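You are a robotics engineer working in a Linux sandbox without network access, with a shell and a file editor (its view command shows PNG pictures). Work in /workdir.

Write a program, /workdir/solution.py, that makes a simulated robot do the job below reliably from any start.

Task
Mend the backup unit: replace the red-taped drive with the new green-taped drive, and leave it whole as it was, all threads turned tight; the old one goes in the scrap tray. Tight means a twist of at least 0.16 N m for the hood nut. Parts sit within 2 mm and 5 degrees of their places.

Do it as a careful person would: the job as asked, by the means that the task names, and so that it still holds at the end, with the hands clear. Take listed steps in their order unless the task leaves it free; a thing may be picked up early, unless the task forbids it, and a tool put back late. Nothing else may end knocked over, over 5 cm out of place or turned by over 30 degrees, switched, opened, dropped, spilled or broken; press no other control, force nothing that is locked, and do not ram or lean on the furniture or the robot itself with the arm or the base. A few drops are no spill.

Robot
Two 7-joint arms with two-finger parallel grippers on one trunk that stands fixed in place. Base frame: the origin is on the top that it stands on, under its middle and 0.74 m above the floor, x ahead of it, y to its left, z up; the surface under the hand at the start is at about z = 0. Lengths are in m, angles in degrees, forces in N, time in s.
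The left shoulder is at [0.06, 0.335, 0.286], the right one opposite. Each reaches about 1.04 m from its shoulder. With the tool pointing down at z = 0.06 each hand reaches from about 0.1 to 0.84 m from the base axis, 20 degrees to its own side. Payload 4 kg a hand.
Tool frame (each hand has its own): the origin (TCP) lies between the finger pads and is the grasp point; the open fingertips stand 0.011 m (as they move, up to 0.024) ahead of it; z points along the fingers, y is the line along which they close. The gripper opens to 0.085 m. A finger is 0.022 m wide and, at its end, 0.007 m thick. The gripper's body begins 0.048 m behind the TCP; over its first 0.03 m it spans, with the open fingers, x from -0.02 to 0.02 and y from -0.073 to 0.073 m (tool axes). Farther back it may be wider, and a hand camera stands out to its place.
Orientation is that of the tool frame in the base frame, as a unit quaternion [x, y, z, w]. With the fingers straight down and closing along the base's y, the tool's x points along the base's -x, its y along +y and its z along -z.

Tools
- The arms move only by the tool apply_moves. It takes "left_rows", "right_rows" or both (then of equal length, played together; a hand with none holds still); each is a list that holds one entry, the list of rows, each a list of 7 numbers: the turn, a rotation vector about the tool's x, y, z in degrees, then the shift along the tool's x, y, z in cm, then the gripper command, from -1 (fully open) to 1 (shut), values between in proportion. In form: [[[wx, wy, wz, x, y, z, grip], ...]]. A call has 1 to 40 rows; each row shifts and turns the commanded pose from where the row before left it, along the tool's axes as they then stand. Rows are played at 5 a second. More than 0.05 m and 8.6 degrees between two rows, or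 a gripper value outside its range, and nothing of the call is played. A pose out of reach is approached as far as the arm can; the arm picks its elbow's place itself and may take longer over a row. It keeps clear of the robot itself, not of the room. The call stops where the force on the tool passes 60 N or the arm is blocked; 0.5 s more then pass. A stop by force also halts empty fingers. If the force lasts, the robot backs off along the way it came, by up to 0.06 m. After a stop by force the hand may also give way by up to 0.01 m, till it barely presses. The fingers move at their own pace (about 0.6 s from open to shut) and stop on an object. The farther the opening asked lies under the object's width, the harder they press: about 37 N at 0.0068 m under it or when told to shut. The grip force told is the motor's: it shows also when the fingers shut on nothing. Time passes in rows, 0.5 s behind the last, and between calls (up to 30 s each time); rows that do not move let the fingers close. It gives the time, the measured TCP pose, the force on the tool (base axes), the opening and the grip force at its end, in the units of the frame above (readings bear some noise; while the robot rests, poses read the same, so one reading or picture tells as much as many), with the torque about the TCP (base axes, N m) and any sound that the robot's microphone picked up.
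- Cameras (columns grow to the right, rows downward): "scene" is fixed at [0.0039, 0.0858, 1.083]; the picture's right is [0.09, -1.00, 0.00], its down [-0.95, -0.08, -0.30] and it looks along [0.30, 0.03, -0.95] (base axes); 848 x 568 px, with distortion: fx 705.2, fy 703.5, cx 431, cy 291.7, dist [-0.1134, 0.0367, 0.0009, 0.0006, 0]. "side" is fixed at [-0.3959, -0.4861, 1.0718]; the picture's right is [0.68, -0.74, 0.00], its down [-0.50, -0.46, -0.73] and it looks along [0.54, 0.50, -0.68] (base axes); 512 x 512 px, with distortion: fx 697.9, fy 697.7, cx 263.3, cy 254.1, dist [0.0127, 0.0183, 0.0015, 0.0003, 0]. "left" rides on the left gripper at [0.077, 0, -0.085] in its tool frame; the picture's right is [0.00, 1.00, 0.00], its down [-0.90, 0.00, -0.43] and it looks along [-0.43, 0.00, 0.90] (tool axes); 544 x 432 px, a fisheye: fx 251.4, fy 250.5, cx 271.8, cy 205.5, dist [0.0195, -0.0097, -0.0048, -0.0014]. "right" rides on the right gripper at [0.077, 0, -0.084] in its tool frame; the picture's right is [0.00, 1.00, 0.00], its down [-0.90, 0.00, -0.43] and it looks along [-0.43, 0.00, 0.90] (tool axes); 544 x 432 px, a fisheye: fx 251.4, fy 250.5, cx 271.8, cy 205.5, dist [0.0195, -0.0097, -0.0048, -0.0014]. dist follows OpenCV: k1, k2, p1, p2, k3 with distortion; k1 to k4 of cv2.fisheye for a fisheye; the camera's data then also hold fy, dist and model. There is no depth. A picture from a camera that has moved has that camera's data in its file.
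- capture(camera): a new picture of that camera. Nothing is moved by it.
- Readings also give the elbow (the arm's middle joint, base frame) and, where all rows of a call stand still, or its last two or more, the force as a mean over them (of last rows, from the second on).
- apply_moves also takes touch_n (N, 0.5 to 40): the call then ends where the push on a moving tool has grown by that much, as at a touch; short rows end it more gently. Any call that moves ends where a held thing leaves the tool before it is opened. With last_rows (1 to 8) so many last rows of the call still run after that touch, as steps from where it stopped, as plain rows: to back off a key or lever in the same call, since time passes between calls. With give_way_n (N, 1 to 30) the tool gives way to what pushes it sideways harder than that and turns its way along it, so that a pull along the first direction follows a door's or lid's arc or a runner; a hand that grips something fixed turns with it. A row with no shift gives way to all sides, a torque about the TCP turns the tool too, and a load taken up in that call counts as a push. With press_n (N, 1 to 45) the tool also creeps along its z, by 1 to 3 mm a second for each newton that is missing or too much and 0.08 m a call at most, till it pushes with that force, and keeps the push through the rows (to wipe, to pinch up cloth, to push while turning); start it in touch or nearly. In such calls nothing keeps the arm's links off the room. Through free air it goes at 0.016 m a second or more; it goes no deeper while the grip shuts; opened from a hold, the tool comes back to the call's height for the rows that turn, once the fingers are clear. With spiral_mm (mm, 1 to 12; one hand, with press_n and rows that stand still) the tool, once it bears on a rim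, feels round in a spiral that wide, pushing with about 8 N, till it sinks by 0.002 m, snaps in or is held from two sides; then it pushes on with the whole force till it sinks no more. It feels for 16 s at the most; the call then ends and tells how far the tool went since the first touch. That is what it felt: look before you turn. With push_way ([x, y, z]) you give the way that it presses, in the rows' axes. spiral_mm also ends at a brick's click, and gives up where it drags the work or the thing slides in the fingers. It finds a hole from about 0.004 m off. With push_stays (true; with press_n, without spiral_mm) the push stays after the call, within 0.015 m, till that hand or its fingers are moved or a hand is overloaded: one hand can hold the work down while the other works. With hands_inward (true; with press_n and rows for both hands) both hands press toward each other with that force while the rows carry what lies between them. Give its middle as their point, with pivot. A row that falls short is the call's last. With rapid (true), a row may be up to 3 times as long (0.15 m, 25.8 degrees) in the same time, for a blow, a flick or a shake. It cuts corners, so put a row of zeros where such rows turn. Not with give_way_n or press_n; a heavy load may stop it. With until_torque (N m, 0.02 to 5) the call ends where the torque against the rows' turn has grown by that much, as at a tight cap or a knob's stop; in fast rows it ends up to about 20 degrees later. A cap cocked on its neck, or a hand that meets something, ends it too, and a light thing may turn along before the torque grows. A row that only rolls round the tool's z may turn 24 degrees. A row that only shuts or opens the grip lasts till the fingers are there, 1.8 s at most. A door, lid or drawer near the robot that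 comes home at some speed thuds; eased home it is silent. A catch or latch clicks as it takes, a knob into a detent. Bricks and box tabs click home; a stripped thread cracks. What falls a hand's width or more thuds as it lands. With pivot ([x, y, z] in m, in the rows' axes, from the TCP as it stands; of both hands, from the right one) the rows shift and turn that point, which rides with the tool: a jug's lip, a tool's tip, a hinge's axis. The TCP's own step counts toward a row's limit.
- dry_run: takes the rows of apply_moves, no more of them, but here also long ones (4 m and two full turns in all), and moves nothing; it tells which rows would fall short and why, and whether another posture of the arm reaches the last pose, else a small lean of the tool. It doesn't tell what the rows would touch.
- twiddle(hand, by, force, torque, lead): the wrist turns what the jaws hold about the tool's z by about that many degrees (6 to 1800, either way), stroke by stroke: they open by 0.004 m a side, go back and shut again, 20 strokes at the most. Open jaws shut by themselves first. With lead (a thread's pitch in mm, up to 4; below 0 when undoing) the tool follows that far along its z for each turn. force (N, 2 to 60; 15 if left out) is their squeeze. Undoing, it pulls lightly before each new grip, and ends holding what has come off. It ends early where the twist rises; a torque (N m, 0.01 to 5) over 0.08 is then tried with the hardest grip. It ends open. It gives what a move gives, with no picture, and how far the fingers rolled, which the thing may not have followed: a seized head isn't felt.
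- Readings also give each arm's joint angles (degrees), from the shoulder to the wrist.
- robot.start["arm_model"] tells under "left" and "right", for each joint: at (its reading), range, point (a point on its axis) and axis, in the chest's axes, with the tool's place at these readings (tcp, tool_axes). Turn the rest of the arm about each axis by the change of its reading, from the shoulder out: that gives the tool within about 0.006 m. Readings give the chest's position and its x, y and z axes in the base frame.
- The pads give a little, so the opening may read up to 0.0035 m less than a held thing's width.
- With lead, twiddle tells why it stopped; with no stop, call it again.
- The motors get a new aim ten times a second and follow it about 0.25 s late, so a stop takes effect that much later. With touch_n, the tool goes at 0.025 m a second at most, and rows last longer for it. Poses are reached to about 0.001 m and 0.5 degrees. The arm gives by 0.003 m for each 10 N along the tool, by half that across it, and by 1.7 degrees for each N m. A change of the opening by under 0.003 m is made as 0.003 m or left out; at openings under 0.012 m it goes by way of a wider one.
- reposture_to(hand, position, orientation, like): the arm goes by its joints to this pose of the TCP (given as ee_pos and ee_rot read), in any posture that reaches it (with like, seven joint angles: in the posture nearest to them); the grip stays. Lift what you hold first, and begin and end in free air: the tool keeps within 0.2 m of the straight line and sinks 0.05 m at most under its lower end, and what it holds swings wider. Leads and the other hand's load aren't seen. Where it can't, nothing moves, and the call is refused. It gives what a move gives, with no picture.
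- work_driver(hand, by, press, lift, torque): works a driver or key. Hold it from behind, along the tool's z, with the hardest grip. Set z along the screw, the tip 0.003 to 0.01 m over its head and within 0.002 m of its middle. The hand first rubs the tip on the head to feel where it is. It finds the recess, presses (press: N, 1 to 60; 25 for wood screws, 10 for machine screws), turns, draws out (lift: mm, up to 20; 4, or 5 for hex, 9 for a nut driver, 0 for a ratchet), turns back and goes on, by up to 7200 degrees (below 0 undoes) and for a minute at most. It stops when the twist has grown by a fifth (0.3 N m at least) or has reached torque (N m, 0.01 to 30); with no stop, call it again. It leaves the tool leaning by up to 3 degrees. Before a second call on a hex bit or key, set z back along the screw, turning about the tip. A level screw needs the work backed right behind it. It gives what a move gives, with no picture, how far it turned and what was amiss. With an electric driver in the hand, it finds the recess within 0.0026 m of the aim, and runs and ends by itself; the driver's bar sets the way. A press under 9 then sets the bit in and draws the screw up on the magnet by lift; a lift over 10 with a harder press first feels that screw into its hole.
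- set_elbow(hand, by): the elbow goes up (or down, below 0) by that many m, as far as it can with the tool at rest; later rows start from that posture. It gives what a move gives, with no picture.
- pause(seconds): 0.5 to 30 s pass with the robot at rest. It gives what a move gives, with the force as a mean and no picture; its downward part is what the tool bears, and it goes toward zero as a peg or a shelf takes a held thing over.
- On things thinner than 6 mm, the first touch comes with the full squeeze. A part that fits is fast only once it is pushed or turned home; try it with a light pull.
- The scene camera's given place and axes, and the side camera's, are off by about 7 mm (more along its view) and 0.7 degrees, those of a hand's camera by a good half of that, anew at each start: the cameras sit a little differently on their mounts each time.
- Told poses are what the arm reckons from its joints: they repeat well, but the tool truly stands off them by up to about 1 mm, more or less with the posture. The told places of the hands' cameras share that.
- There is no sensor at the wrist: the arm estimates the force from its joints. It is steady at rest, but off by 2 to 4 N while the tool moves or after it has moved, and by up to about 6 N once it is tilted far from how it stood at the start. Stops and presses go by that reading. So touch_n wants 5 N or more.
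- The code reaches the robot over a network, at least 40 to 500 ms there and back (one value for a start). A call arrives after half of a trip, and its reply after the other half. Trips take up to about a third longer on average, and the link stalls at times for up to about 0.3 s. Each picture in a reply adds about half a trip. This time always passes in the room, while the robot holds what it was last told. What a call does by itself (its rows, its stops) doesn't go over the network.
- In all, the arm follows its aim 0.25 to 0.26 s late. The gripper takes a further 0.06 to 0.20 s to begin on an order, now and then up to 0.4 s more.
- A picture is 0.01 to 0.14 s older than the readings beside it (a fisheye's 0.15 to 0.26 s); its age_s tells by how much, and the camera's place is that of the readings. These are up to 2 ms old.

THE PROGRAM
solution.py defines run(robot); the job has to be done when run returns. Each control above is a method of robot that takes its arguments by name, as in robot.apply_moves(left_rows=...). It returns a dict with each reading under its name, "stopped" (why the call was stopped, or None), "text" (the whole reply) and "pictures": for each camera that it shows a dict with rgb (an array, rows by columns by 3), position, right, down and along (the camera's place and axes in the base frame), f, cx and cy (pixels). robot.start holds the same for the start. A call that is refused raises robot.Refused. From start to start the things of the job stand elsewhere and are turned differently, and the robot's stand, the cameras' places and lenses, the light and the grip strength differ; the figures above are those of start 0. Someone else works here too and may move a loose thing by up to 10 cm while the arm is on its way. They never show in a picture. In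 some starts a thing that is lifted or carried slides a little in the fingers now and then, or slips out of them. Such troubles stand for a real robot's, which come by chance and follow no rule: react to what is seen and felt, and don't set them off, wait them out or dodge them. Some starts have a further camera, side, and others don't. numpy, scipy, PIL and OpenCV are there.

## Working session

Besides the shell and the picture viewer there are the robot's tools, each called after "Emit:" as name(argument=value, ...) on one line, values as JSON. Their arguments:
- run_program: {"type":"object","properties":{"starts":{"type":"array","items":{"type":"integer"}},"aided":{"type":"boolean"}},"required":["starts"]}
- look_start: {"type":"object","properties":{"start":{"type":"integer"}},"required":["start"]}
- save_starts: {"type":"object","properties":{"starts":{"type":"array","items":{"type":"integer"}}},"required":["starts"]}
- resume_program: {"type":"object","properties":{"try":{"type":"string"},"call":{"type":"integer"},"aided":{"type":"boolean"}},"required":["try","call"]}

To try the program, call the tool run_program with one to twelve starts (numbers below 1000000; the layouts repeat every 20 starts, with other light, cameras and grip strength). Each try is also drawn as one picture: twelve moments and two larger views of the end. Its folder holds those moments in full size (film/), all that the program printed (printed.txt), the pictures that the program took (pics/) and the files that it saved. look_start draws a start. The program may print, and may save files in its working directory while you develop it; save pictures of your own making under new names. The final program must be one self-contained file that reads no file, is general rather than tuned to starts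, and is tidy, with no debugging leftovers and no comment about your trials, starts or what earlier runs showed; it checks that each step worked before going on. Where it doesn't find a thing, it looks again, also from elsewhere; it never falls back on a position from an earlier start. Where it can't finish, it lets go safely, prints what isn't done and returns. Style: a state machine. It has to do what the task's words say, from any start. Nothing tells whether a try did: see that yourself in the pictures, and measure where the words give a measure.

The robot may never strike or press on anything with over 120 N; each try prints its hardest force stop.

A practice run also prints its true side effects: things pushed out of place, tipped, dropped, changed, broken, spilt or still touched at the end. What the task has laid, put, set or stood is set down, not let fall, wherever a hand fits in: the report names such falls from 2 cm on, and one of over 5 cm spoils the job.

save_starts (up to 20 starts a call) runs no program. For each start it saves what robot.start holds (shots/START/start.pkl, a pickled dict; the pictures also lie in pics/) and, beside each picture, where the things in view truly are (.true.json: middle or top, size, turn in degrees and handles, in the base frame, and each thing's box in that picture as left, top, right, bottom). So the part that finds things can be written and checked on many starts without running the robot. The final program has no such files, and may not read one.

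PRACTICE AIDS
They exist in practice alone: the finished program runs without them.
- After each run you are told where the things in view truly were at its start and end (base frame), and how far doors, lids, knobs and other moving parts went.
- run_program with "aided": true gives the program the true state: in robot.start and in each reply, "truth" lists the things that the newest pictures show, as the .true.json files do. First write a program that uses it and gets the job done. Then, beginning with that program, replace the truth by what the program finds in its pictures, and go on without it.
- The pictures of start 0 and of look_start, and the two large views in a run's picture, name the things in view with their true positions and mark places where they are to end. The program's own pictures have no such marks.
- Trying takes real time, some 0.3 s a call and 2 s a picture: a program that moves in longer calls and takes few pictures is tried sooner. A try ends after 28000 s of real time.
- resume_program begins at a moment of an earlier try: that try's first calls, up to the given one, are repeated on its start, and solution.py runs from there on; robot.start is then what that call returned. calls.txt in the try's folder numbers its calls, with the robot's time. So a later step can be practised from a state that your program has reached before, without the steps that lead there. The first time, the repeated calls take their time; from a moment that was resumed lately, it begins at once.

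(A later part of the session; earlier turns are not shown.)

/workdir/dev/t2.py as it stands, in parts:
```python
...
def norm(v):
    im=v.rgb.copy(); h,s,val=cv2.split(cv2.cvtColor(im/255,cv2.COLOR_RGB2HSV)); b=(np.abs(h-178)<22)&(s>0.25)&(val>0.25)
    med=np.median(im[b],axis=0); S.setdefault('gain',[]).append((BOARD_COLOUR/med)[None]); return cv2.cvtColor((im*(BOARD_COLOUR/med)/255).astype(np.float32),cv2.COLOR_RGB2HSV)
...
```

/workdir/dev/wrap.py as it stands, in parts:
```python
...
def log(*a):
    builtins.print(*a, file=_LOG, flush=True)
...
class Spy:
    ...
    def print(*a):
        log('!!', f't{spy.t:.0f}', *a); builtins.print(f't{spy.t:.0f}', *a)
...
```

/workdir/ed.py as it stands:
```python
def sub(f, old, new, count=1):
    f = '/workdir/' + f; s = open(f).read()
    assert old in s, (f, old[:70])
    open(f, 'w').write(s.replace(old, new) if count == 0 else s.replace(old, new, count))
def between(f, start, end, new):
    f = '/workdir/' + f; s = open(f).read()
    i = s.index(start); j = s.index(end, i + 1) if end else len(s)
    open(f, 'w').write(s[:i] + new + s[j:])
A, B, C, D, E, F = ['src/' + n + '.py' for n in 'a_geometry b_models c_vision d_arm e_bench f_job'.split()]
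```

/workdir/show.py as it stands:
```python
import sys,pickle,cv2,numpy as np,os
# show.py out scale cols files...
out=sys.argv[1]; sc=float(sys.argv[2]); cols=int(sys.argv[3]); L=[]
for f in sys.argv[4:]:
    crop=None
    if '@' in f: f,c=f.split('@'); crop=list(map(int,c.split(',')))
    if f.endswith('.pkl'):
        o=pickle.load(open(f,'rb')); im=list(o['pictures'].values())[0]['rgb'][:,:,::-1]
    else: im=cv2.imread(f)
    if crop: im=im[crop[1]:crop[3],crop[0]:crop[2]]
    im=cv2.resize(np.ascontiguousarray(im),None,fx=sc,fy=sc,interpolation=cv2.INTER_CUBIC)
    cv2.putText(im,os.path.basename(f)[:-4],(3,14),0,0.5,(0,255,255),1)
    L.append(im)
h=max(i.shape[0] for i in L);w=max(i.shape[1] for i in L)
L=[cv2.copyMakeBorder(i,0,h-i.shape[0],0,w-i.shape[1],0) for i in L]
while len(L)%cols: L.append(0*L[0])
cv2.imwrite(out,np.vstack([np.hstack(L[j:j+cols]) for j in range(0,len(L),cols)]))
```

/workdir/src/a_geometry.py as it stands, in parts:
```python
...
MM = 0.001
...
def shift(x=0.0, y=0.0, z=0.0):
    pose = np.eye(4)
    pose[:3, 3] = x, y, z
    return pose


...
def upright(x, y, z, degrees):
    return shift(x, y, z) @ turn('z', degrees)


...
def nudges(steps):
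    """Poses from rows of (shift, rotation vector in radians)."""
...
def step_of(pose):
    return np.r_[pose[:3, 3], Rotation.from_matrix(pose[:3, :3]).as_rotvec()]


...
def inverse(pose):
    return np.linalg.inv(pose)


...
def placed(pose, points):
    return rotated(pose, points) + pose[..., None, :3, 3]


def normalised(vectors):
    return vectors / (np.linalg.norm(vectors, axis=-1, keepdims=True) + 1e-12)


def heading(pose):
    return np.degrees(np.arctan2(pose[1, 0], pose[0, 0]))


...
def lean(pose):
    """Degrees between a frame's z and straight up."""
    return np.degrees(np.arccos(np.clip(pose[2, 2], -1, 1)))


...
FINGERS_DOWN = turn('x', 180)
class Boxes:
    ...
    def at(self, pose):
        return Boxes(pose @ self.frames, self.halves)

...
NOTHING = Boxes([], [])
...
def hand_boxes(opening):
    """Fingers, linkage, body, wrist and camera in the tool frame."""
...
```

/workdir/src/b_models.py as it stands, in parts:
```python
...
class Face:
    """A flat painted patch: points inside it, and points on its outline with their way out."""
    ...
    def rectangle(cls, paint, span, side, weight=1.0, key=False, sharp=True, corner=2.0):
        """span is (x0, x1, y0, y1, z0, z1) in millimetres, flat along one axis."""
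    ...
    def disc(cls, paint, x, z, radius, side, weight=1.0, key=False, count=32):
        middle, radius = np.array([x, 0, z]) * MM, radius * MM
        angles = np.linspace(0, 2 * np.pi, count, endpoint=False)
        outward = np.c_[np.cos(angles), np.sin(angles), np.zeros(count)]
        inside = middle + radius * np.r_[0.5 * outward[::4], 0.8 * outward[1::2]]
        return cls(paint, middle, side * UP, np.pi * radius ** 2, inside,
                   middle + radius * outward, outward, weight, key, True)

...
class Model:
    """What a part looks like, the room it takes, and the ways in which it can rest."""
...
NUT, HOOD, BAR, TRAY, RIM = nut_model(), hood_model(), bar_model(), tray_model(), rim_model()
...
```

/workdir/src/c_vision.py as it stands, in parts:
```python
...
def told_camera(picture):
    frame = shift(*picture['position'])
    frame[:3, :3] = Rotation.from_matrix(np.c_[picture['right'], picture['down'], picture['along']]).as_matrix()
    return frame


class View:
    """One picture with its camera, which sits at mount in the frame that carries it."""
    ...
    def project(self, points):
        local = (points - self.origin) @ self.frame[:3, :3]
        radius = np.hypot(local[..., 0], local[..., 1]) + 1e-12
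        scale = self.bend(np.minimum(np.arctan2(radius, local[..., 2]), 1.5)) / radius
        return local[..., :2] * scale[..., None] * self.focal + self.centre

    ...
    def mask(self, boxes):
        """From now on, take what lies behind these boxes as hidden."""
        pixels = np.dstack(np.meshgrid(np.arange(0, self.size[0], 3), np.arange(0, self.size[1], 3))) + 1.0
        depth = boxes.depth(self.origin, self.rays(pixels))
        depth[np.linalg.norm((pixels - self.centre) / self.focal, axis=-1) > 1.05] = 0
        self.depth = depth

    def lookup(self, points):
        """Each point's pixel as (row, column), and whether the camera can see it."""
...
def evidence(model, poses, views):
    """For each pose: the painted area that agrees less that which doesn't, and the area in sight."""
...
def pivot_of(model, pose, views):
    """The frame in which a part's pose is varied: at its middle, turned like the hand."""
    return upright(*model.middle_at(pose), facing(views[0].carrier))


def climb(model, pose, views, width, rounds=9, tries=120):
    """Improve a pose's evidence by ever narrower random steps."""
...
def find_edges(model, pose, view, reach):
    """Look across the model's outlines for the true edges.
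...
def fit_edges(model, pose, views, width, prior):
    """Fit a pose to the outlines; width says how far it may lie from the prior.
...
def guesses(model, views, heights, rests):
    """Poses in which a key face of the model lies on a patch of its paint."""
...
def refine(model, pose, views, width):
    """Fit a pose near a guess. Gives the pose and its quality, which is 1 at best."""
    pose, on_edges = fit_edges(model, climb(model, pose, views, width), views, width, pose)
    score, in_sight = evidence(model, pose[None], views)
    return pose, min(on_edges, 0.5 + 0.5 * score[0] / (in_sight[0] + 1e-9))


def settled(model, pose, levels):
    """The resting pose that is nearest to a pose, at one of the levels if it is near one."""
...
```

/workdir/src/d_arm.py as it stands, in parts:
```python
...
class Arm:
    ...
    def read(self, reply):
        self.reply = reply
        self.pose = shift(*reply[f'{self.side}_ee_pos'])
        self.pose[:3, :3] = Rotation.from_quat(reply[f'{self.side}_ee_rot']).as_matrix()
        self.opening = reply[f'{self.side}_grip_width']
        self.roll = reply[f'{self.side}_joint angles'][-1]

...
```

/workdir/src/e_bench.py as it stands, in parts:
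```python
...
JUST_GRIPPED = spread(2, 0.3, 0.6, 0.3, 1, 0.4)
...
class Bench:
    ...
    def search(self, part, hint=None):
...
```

```bash
cd /workdir && for s in 1 12 15; do echo "--- $s"; grep -B3 -A9 "^!! t[0-9]* [a-z ]*: the [pf]" runs/018_start$s/log.txt | grep -v "^--" | grep -E "^!!|searched|cands|stopped|heard|gauge" | cut -c1-170; done; grep board runs/018_start1/log.txt | head -1 | cut -c1-300
```

```text
--- 1
    #84 t557 apply  p=(438.4 -59.9 168.4) w=0.0 F=(-1 -0 0) j7=49 stopped in row 25 (right hand): the held thing left the tool; the commanded pose is now the measured one
!! t557 remove left nut: the part slipped out of the fingers
   cands p28 [('(439.1 -64.2 12.0 h-150.5 l0.0)', 0.96), ('(432.4 -61.0 14.9 h-19.0 l63.1)', 0.42), ('(358.7 -373.3 8.0 h74.9 l0.0)', 0.39)]
   cands p30 [('(439.9 -64.6 8.2 h-152.4 l0.0)', 0.94), ('(439.9 -64.6 8.2 h-78.6 l0.0)', 0.94), ('(429.1 -62.1 14.6 h34.4 l79.7)', 0.46)]
  searched p30 left hood nut (439.9 -64.6 8.2 h-152.4 l0.0) err=(-0.1 -0.6 0.2) true yaw -113.0 tilt 0
--- 12
!! t808 fit hood: the fingers do not hold the hood
   cands p75 [('(342.7 98.6 8.0 h-91.0 l0.1)', 0.93), ('(267.8 92.4 43.1 h90.4 l70.2)', 0.27), ('(311.0 157.2 53.8 h11.4 l89.7)', 0.0)]
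--- 15
  gauge p72 q=0.53 in hand (-1.6 0.0 -75.3 h0.1 l1.6) (372.5 92.9 7.4 h90.3 l1.6) err=(-0.6 -0.1 -0.6) true yaw -90.0 tilt 0
    #247 t825 apply  p=(372.0 93.8 240.9) w=0.0 F=(1 1 -2) j7=22 stopped in row 5 (right hand): the held thing left the tool; the commanded pose is now the measured one
!! t825 fit hood: the part slipped out of the fingers
   cands p73 [('(368.0 93.7 8.0 h90.4 l0.0)', 0.91), ('(438.9 90.0 42.2 h-89.7 l64.5)', 0.28), ('(297.2 88.9 42.6 h90.5 l65.1)', 0.28)]
   cands p75 [('(367.4 93.9 7.8 h-89.6 l0.3)', 0.82), ('(367.4 93.9 7.8 h90.4 l0.3)', 0.82), ('(339.7 145.7 54.2 h2.7 l89.7)', 0.0)]
  searched p75 hood (367.4 93.9 7.8 h-89.6 l0.3) err=(-0.5 -0.2 -0.2) true yaw -90.0 tilt 0
  gauge p86 q=0.78 in hand (-0.1 0.0 -25.9 h0.0 l1.4) (363.4 225.5 8.2 h89.5 l1.4) err=(0.4 0.7 0.2) true yaw -94.0 tilt 0
    #294 t907 apply  p=(363.5 225.3 48.8) w=0.0 F=(2 1 -2) j7=13 stopped in row 3 (right hand): the held thing left the tool; the commanded pose is now the measured one
!! t907 fit left nut: the part slipped out of the fingers
   cands p87 [('(390.0 -105.7 31.3 h93.3 l90.0)', 0.7), ('(591.3 208.0 15.9 h101.4 l74.1)', 0.4)]
   cands p89 []
  board [-0.376 -0.196] [0.38  0.084] [('hood', '(422.1 204.2 8.0 h90.2 l0.0)'), ('right hood nut', '(430.7 4.2 8.0 h-179.8 l0.0)'), ('left hood nut', '(430.8 -59.8 8.0 h-179.8 l0.0)')]
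```

```bash
cd /workdir && grep -B7 "^!! t808" runs/018_start12/log.txt | cut -c1-200; grep -A3 "^!! t808" runs/018_start12/log.txt | cut -c1-200; grep -n -E "lost|\['|SEARCH|searched|^!!" runs/018_start15/log.txt | tail -9 | cut -c1-170;  grep -A40 "^!! t907" runs/018_start15/log.txt | grep -E "cands" | cut -c1-150; grep -A8 "== REMOVE_BAR" runs/018_start4/log.txt | grep -E "find|take"; grep -A14 "== REMOVE_BAR" runs/018_start4/log.txt | grep gauge; python3 show.py a.png 0.9 3 runs/018_start15/p087.pkl runs/018_start4/p098.pkl runs/018_start4/p037.pkl
```

```text
    #234 t800 apply  p=(371.0 143.4 127.8) w=39.7 F=(2 -0 0) j7=12 
    #235 t803 apply {'touch_n': 7.0} p=(371.8 143.8 83.0) w=39.7 F=(1 1 -0) j7=11 
    #236 t804 apply  p=(371.3 143.6 82.7) w=39.7 F=(2 -1 -1) j7=10 
    #237 t805 apply  p=(371.3 143.6 82.8) w=39.7 F=(2 -1 -1) j7=10 
    #238 t806 apply  p=(371.7 143.6 82.4) w=39.7 F=(-0 0 -0) j7=10 
    #239 t807 apply  p=(371.7 143.6 82.6) w=39.7 F=(-1 0 -1) j7=10 
    #240 t808 apply  p=(371.2 144.6 81.5) w=0.0 F=(0 1 -2) j7=10 
!! t808 fit hood: the fingers do not hold the hood
!! t808 fit hood: the fingers do not hold the hood
== RECOVER t808 #240 
    #241 t809 apply  p=(370.4 144.2 127.1) w=0.0 F=(2 1 -2) j7=12 
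== FIT_HOOD t809 #241 
238:!! t825 fit hood: the part slipped out of the fingers
241:  SEARCH p72 hood q=0.53
247:  searched p75 hood (367.4 93.9 7.8 h-89.6 l0.3) err=(-0.5 -0.2 -0.2) true yaw -90.0 tilt 0
289:!! t907 fit left nut: the part slipped out of the fingers
292:  SEARCH p86 left hood nut q=0.78
307:  searched p94 left hood nut (363.2 224.9 8.1 h-76.8 l0.0) err=(0.2 -0.1 0.1) true yaw -96.0 tilt 0
396:!! t1463 leaving: -1.0070588235294116 is not a number from -1 to 1
397:!! t1463 leaving: -1.0070588235294116 is not a number from -1 to 1
398:!! t1463 The backup unit is mended.
   cands p87 [('(390.0 -105.7 31.3 h93.3 l90.0)', 0.7), ('(591.3 208.0 15.9 h101.4 l74.1)', 0.4)]
   cands p89 []
   cands p91 [('(581.8 208.3 8.0 h-106.5 l0.0)', 0.11), ('(570.4 203.4 4.0 h29.2 l89.3)', 0.0), ('(578.4 197.6 10.9 h58.2 l88.7)', 0.0)]
   cands p92 [('(363.5 224.9 11.9 h-74.0 l0.0)', 0.99), ('(389.7 -105.5 31.3 h89.9 l89.9)', 0.66), ('(369.2 228.1 26.4 h1.9 l115.2)', 0.49)]
   cands p94 [('(363.2 224.9 8.1 h-76.8 l0.0)', 0.96), ('(363.2 224.9 8.1 h-150.8 l0.0)', 0.95), ('(351.8 227.3 19.3 h-15.2 l90.0)', 0.27)]
  find p36 retaining bar q=0.99 (288.9 100.0 120.2 h90.3 l0.1) err=(-0.1 -0.0 0.2) true yaw -90.0 tilt 0
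  take retaining bar 0 (288.9 100.0 145.6 h90.3 l179.9)
  gauge p37 q=0.88 in hand (0.7 -0.2 -25.2 h-0.0 l0.1) (289.0 100.4 120.5 h90.5 l0.3) err=(0.0 0.5 0.5) true yaw -90.0 tilt 0
```

View /workdir/a.png

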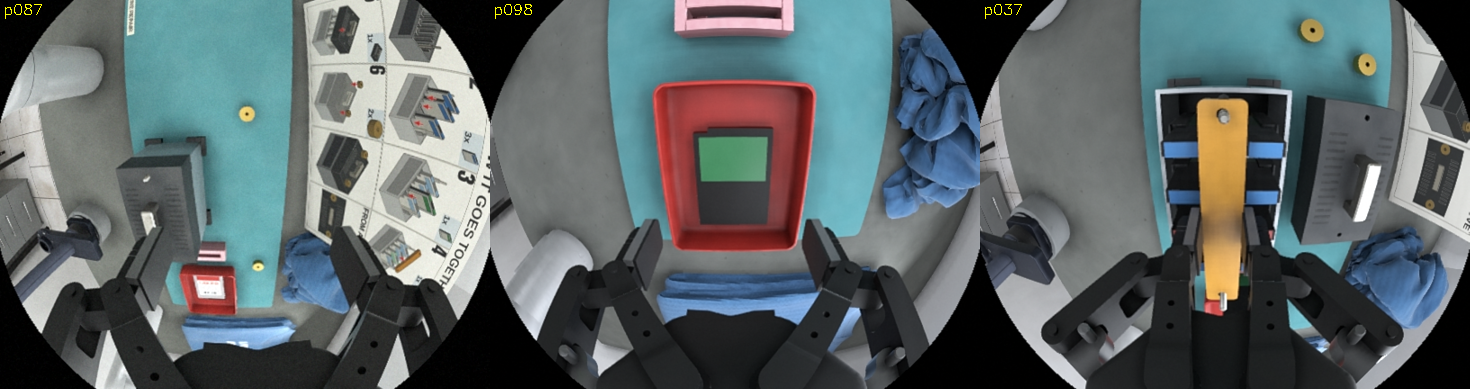

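```bash
cd /workdir && grep -B12 -A3 "searched.*green.*241" runs/018_start*/log.txt | grep -v "    #" | cut -c1-230; grep -H "gauge" runs/018_start*/log.txt | awk '{split($0,a,"err=\\("); split(a[2],b," "); if (b[2]>2||b[2]<-2) print}' | cut -c1-180
cat > dev/off.py <<'EOF'
import pickle,glob,time,sys
exec(''.join(open(f).read() for f in sorted(glob.glob('/workdir/src/[a-f]_*.py'))))
np.set_printoptions(precision=2,suppress=True,linewidth=170)
def fm(p): return '(%.1f %.1f %.1f h%.1f l%.1f)' % (*(p[:3, 3] * 1000), heading(p), lean(p))
def load(f, solids=NOTHING):
    o=pickle.load(open(f,'rb')); p=o['pictures']['right']
    C=told_camera(p)@inverse(o['told']); C[:3,3]=o['pose'][:3,3]
    v=View(p,C,o['mount']); v.mask(solids+hand_boxes(o['opening']).at(C)); v.truth=o['truth']; return v
def draw(v,model,pose,k=3,reach=1.5e-3,pad=25):
    im=cv2.resize(v.picture['rgb'][:,:,::-1].copy(),None,fx=k,fy=k,interpolation=cv2.INTER_CUBIC); P=[]
    for f in model.faces:
        g=f.at(pose)
        if f.sharp and g.normal@normalised(v.origin-g.middle)>0.22:
            for q,s in zip(v.project(g.rim),v.lookup(g.rim)[2]):
                cv2.circle(im,tuple(np.rint((q+.5)*k-.5).astype(int)),1,(255,0,255) if s else (255,0,0),-1); P.append(q)
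    for q in find_edges(model,pose,v,reach)[1]: cv2.circle(im,tuple(np.rint((q+.5)*k-.5).astype(int)),1,(0,255,0),-1)
    P=np.array(P); a=np.maximum((P.min(0)-pad)*k,0).astype(int); b=((P.max(0)+pad)*k).astype(int)
    return im[a[1]:b[1],a[0]:b[0]]
def sheet(L,f='a.png'):
    h=max(i.shape[0] for i in L); cv2.imwrite(f,np.hstack([cv2.copyMakeBorder(i,0,h-i.shape[0],0,4,0) for i in L]))
EOF
```

```text
runs/018_start4/log.txt-  find p75 hood q=0.83 (288.1 99.3 85.3 h90.4 l0.9) err=(-0.3 0.4 -0.7) true yaw -90.0 tilt 0
runs/018_start4/log.txt-== RECOVER t763 #247 ['green-taped drive']
runs/018_start4/log.txt-  SEARCH p75 green-taped drive q=0.83
runs/018_start4/log.txt-   cands p76 [('(326.0 -210.7 12.9 h-89.9 l89.9)', 0.73), ('(326.9 -141.5 20.1 h119.5 l34.4)', 0.58), ('(285.9 -180.0 12.9 h169.0 l90.0)', 0.32)]
runs/018_start4/log.txt-   cands p78 [('(323.7 -206.0 17.2 h5.4 l90.0)', 0.57), ('(323.7 -206.0 17.2 h5.6 l90.0)', 0.57), ('(321.4 -206.3 43.0 h14.1 l90.0)', 0.29)]
runs/018_start4/log.txt:  searched p78 green-taped drive (323.7 -206.0 17.2 h5.4 l90.0) err=(33.5 -241.0 -52.8) true yaw -90.0 tilt 0
runs/018_start4/log.txt-== FIT_LEFT_NUT t774 #254 
runs/018_start12/log.txt:  gauge p38 q=0.64 in hand (3.6 0.0 -24.8 h-0.1 l1.3) (240.2 153.5 121.4 h90.3 l1.5) err=(0.2 3.6 1.4) true yaw -90.0 tilt 0
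runs/018_start12/log.txt:  gauge p65 q=0.56 in hand (2.1 0.1 -24.8 h0.1 l1.0) (235.3 328.6 8.3 h90.4 l1.2) err=(-0.7 2.7 0.3) true yaw -90.0 tilt 0
runs/018_start15/log.txt:  gauge p38 q=0.74 in hand (3.8 0.1 -24.5 h0.1 l1.5) (239.7 103.6 121.2 h90.0 l1.5) err=(-0.3 3.7 1.2) true yaw -90.0 tilt 0
runs/018_start9/log.txt:  gauge p37 q=0.68 in hand (4.2 0.3 -24.4 h0.1 l1.9) (288.9 104.0 121.3 h89.9 l2.0) err=(-0.1 4.2 1.3) true yaw -90.0 tilt 1
```

```bash
cd /workdir && cat > dev/t4.py <<'EOF'
exec(open('/workdir/dev/off.py').read())
L=[]
for f,ih in (('runs/018_start12/p038.pkl',25.6),('runs/018_start9/p037.pkl',25.6),('runs/018_start12/p065.pkl',25.6)):
    v=load(f); P=v.carrier@FINGERS_DOWN@shift(z=-ih*MM)
    c=climb(BAR,P,[v],JUST_GRIPPED); p,q=fit_edges(BAR,c,[v],JUST_GRIPPED,P); p2,q2=fit_edges(BAR,P,[v],JUST_GRIPPED,P)
    print(fm(P),fm(c),fm(p),q,fm(p2),q2); L.append(draw(v,BAR,p2,3))
for f,z in (('runs/018_start15/p072.pkl',74.8),):
    v=load(f); P=v.carrier@FINGERS_DOWN@shift(z=-z*MM)
    c=climb(HOOD,P,[v],JUST_GRIPPED); p,q=fit_edges(HOOD,c,[v],JUST_GRIPPED,P); p2,q2=fit_edges(HOOD,P,[v],JUST_GRIPPED,P)
    print(fm(P),fm(c),fm(p),q,fm(p2),q2); L.append(draw(v,HOOD,p2,3))
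sheet(L)
EOF
python3 dev/t4.py
```

```text
(240.3 149.9 120.6 h90.4 l0.3) (240.9 152.9 120.1 h91.6 l2.8) (240.2 153.5 121.3 h90.3 l1.6) 0.5483870967741935 (240.3 149.9 120.6 h90.4 l0.3) 0.75
(289.1 99.8 120.1 h89.7 l0.2) (289.1 102.8 118.8 h90.1 l1.8) (288.9 104.0 121.1 h89.9 l2.1) 0.6111111111111112 (289.1 99.8 120.1 h89.7 l0.2) 0.6666666666666666
(235.4 326.5 7.5 h90.3 l0.2) (236.0 329.6 7.1 h91.1 l2.3) (235.3 326.8 7.8 h90.4 l0.6) 0.6557377049180327 (235.4 326.5 7.5 h90.3 l0.2) 0.6166666666666667
(372.5 94.5 7.9 h90.3 l0.1) (372.4 94.1 7.5 h90.6 l1.8) (372.5 92.9 7.4 h90.3 l1.6) 0.53125 (372.5 94.5 7.9 h90.3 l0.1) 0.3870967741935484
```

View /workdir/a.png

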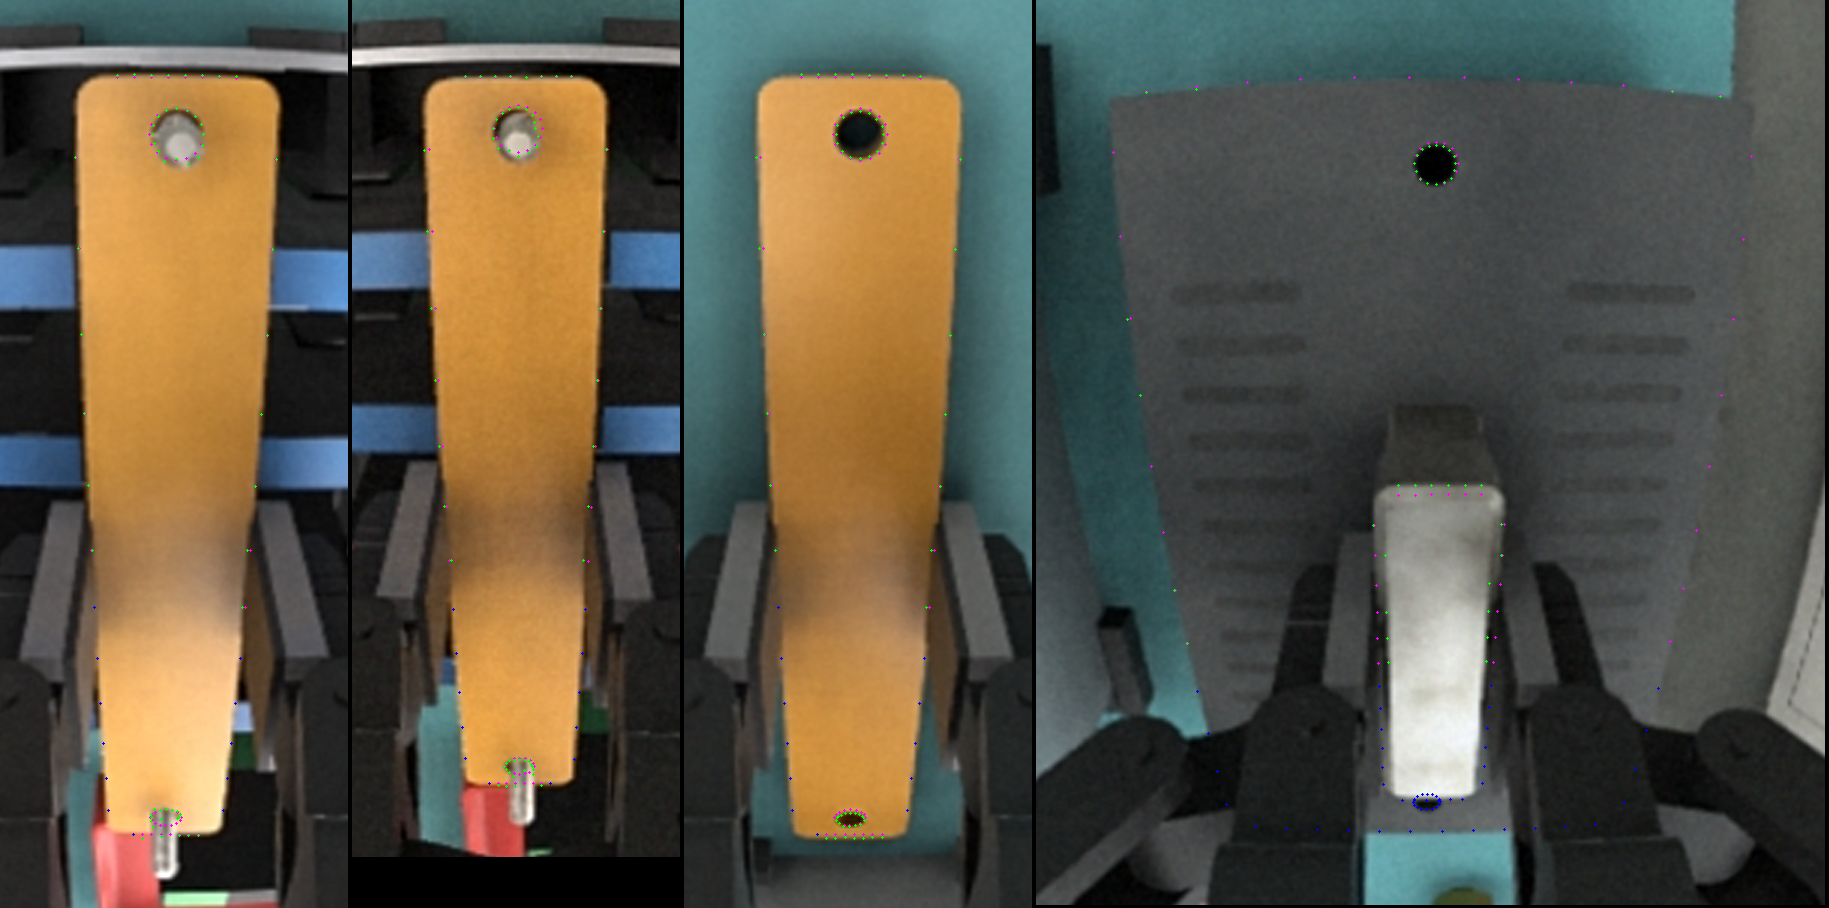

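```bash
cd /workdir && python3 - <<'EOF'
from ed import *
between(C,"def fit_edges(","def guesses(",'''def fit_edges(model, pose, views, width, prior):
    """Fit a pose to the outlines; width says how far it may lie from the prior.

    A seventh unknown takes up how much blur swells or shrinks every face.
    Gives the pose and the share of the outline that lies on an edge.
    """
    pivot = pivot_of(model, prior, views)
    local = inverse(pivot) @ prior
    state, share = np.r_[step_of(inverse(pivot) @ pose @ inverse(local)) / width, 0.0], 0.0
    probes = np.r_[np.zeros((1, 7)), 0.01 * np.eye(7)]
    for reach in (2.5 * MM, 1.5 * MM, MM):
        edges = [find_edges(model, pose, view, reach) for view in views]
        if sum(len(edge[0]) for edge in edges) < 8:
            return pose, 0.0
        for tolerance in (2.0, 1.2, 0.7, 0.6, 0.6):
            states = state + probes
            poses = pivot @ nudges(states[:, :6] * width) @ local
            misses = np.hstack([((view.project(placed(poses, points)) - pixels) * across).sum(-1)
                                for view, (points, pixels, across, _) in zip(views, edges)]) + 0.2 * states[:, 6:]
            slopes = (misses[1:] - misses[0]) / 0.01
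            weighted = slopes * 0.5 / (tolerance ** 2 + misses[0] ** 2)
            state = state - np.linalg.solve(weighted @ slopes.T + np.eye(7), weighted @ misses[0] + state)
        pose = pivot @ nudges(state[:6] * width) @ local
        share = (np.abs(misses[0]) < 0.9).sum() / sum(edge[3] for edge in edges)
    return pose, share


''')
between(C,"def refine(","def settled(",'''def refine(model, guess, views, width):
    """Fit a pose near a guess. Gives the pose and its quality, which is 1 at best."""
    fits = []
    for start in (guess, climb(model, guess, views, width)):
        pose, on_edges = fit_edges(model, start, views, width, guess)
        score, in_sight = evidence(model, pose[None], views)
        fits.append((pose, min(on_edges, 0.5 + 0.5 * score[0] / (in_sight[0] + 1e-9))))
    return fits[1] if fits[1][1] > fits[0][1] + 0.03 else fits[0]


''')
EOF
python3 dev/t4.py; cat > dev/t5.py <<'EOF'
exec(open('/workdir/dev/off.py').read())
import re
# fit face dimensions with known poses
def dims(make,x0,data):
    x=np.array(x0,float)
    for it in range(3):
        m=Model([make(x)],NUT.boxes); E=[]
        for v,P in data:
            pts,pix,ac,_=find_edges(m,P,v,1.5e-3); f=m.faces[0]
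            idx=[int(np.argmin(np.linalg.norm(f.rim-p,axis=1))) for p in pts]; E.append((v,P,idx,pix,ac))
        def res(x):
            f=make(x); return np.concatenate([((v.project(placed(P,f.rim[i]))-pix)*ac).sum(1) for v,P,i,pix,ac in E if len(i)])
        x=least_squares(res,x,loss='cauchy',f_scale=.4).x
    return x,np.median(np.abs(res(x)))
for s in (1,4,6,9,12,15):
    d=f'runs/018_start{s}'; t=open(d+'/log.txt').read(); u=re.search(r'unit \((\S+) (\S+) \S+ h(\S+)',t); U=upright(float(u[1])*MM,float(u[2])*MM,0,float(u[3]))
    fs=sorted(glob.glob(d+'/p*.pkl')); mount=pickle.load(open(fs[20],'rb'))['mount']; V=[load(f) for f in fs[1:13]]
    for v in V: v.frame=v.carrier@mount
    h=dims(lambda x:Face.rectangle('white',(-x[0],x[0],-x[1],x[1],x[2],x[2]),1),[29.5,8,160],[(v,U) for v in V[:9]])
    n=dims(lambda x:Face.disc('brass',0,x[1],x[0],1),[11.5,149],[(v,U@shift(k*.066)) for v in V[:9] for k in(-1,1)])
    T=U@shift(-.285,-.035)
    r=dims(lambda x:Face.rectangle('red',(-x[0],x[0],-x[1],x[1],x[2],x[2]),1,corner=14),[80,62.5,43],[(v,T) for v in [load(f) for f in fs[11:16]]])
    print(s,'handle',*h,'nut',*n,'tray',*r)
EOF
python3 dev/t5.py
```

```text
(240.3 149.9 120.6 h90.4 l0.3) (240.9 152.9 120.1 h91.6 l2.8) (240.2 153.5 121.4 h90.3 l1.6) 0.5483870967741935 (240.2 150.0 120.7 h90.3 l0.2) 0.7833333333333333
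(289.1 99.8 120.1 h89.7 l0.2) (289.1 102.8 118.8 h90.1 l1.8) (288.9 104.0 121.1 h89.8 l2.1) 0.6166666666666667 (288.9 99.7 120.4 h89.8 l0.1) 0.7966101694915254
(235.4 326.5 7.5 h90.3 l0.2) (236.0 329.6 7.1 h91.1 l2.3) (235.3 326.9 7.9 h90.3 l0.6) 0.5901639344262295 (235.3 326.5 7.7 h90.3 l0.5) 0.9180327868852459
(372.5 94.5 7.9 h90.3 l0.1) (372.4 94.1 7.5 h90.6 l1.8) (372.5 92.9 7.4 h90.3 l1.6) 0.53125 (372.5 92.9 7.4 h90.3 l1.6) 0.53125
1 handle [ 29.96   7.82 157.68] 0.48970354596123516 nut [ 12.05 148.97] 0.2518023582075768 tray [80.39 62.28 42.47] 0.46295206704105385
4 handle [ 29.92   7.84 157.66] 0.45249621113394045 nut [ 12.   149.05] 0.1833363969509389 tray [80.2  61.26 44.19] 0.4321194627110332
6 handle [ 30.09   8.06 157.53] 0.3280561208515969 nut [ 11.98 149.03] 0.1858871097899873 tray [80.36 62.25 43.9 ] 0.38436432951663146
9 handle [ 30.1    8.1  157.44] 0.4359003542667636 nut [ 12.   149.02] 0.2192775441023942 tray [80.94 62.6  42.17] 0.292615207311826
12 handle [ 30.24   8.04 157.44] 0.28857454494841417 nut [ 12.   148.98] 0.18197397645374466 tray [79.94 62.87 42.88] 0.32977249059161107
15 handle [ 30.03   8.11 157.48] 0.33272898496383696 nut [ 12.01 149.06] 0.17449220111859176 tray [80.37 62.79 43.  ] 0.32152902799205063
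```

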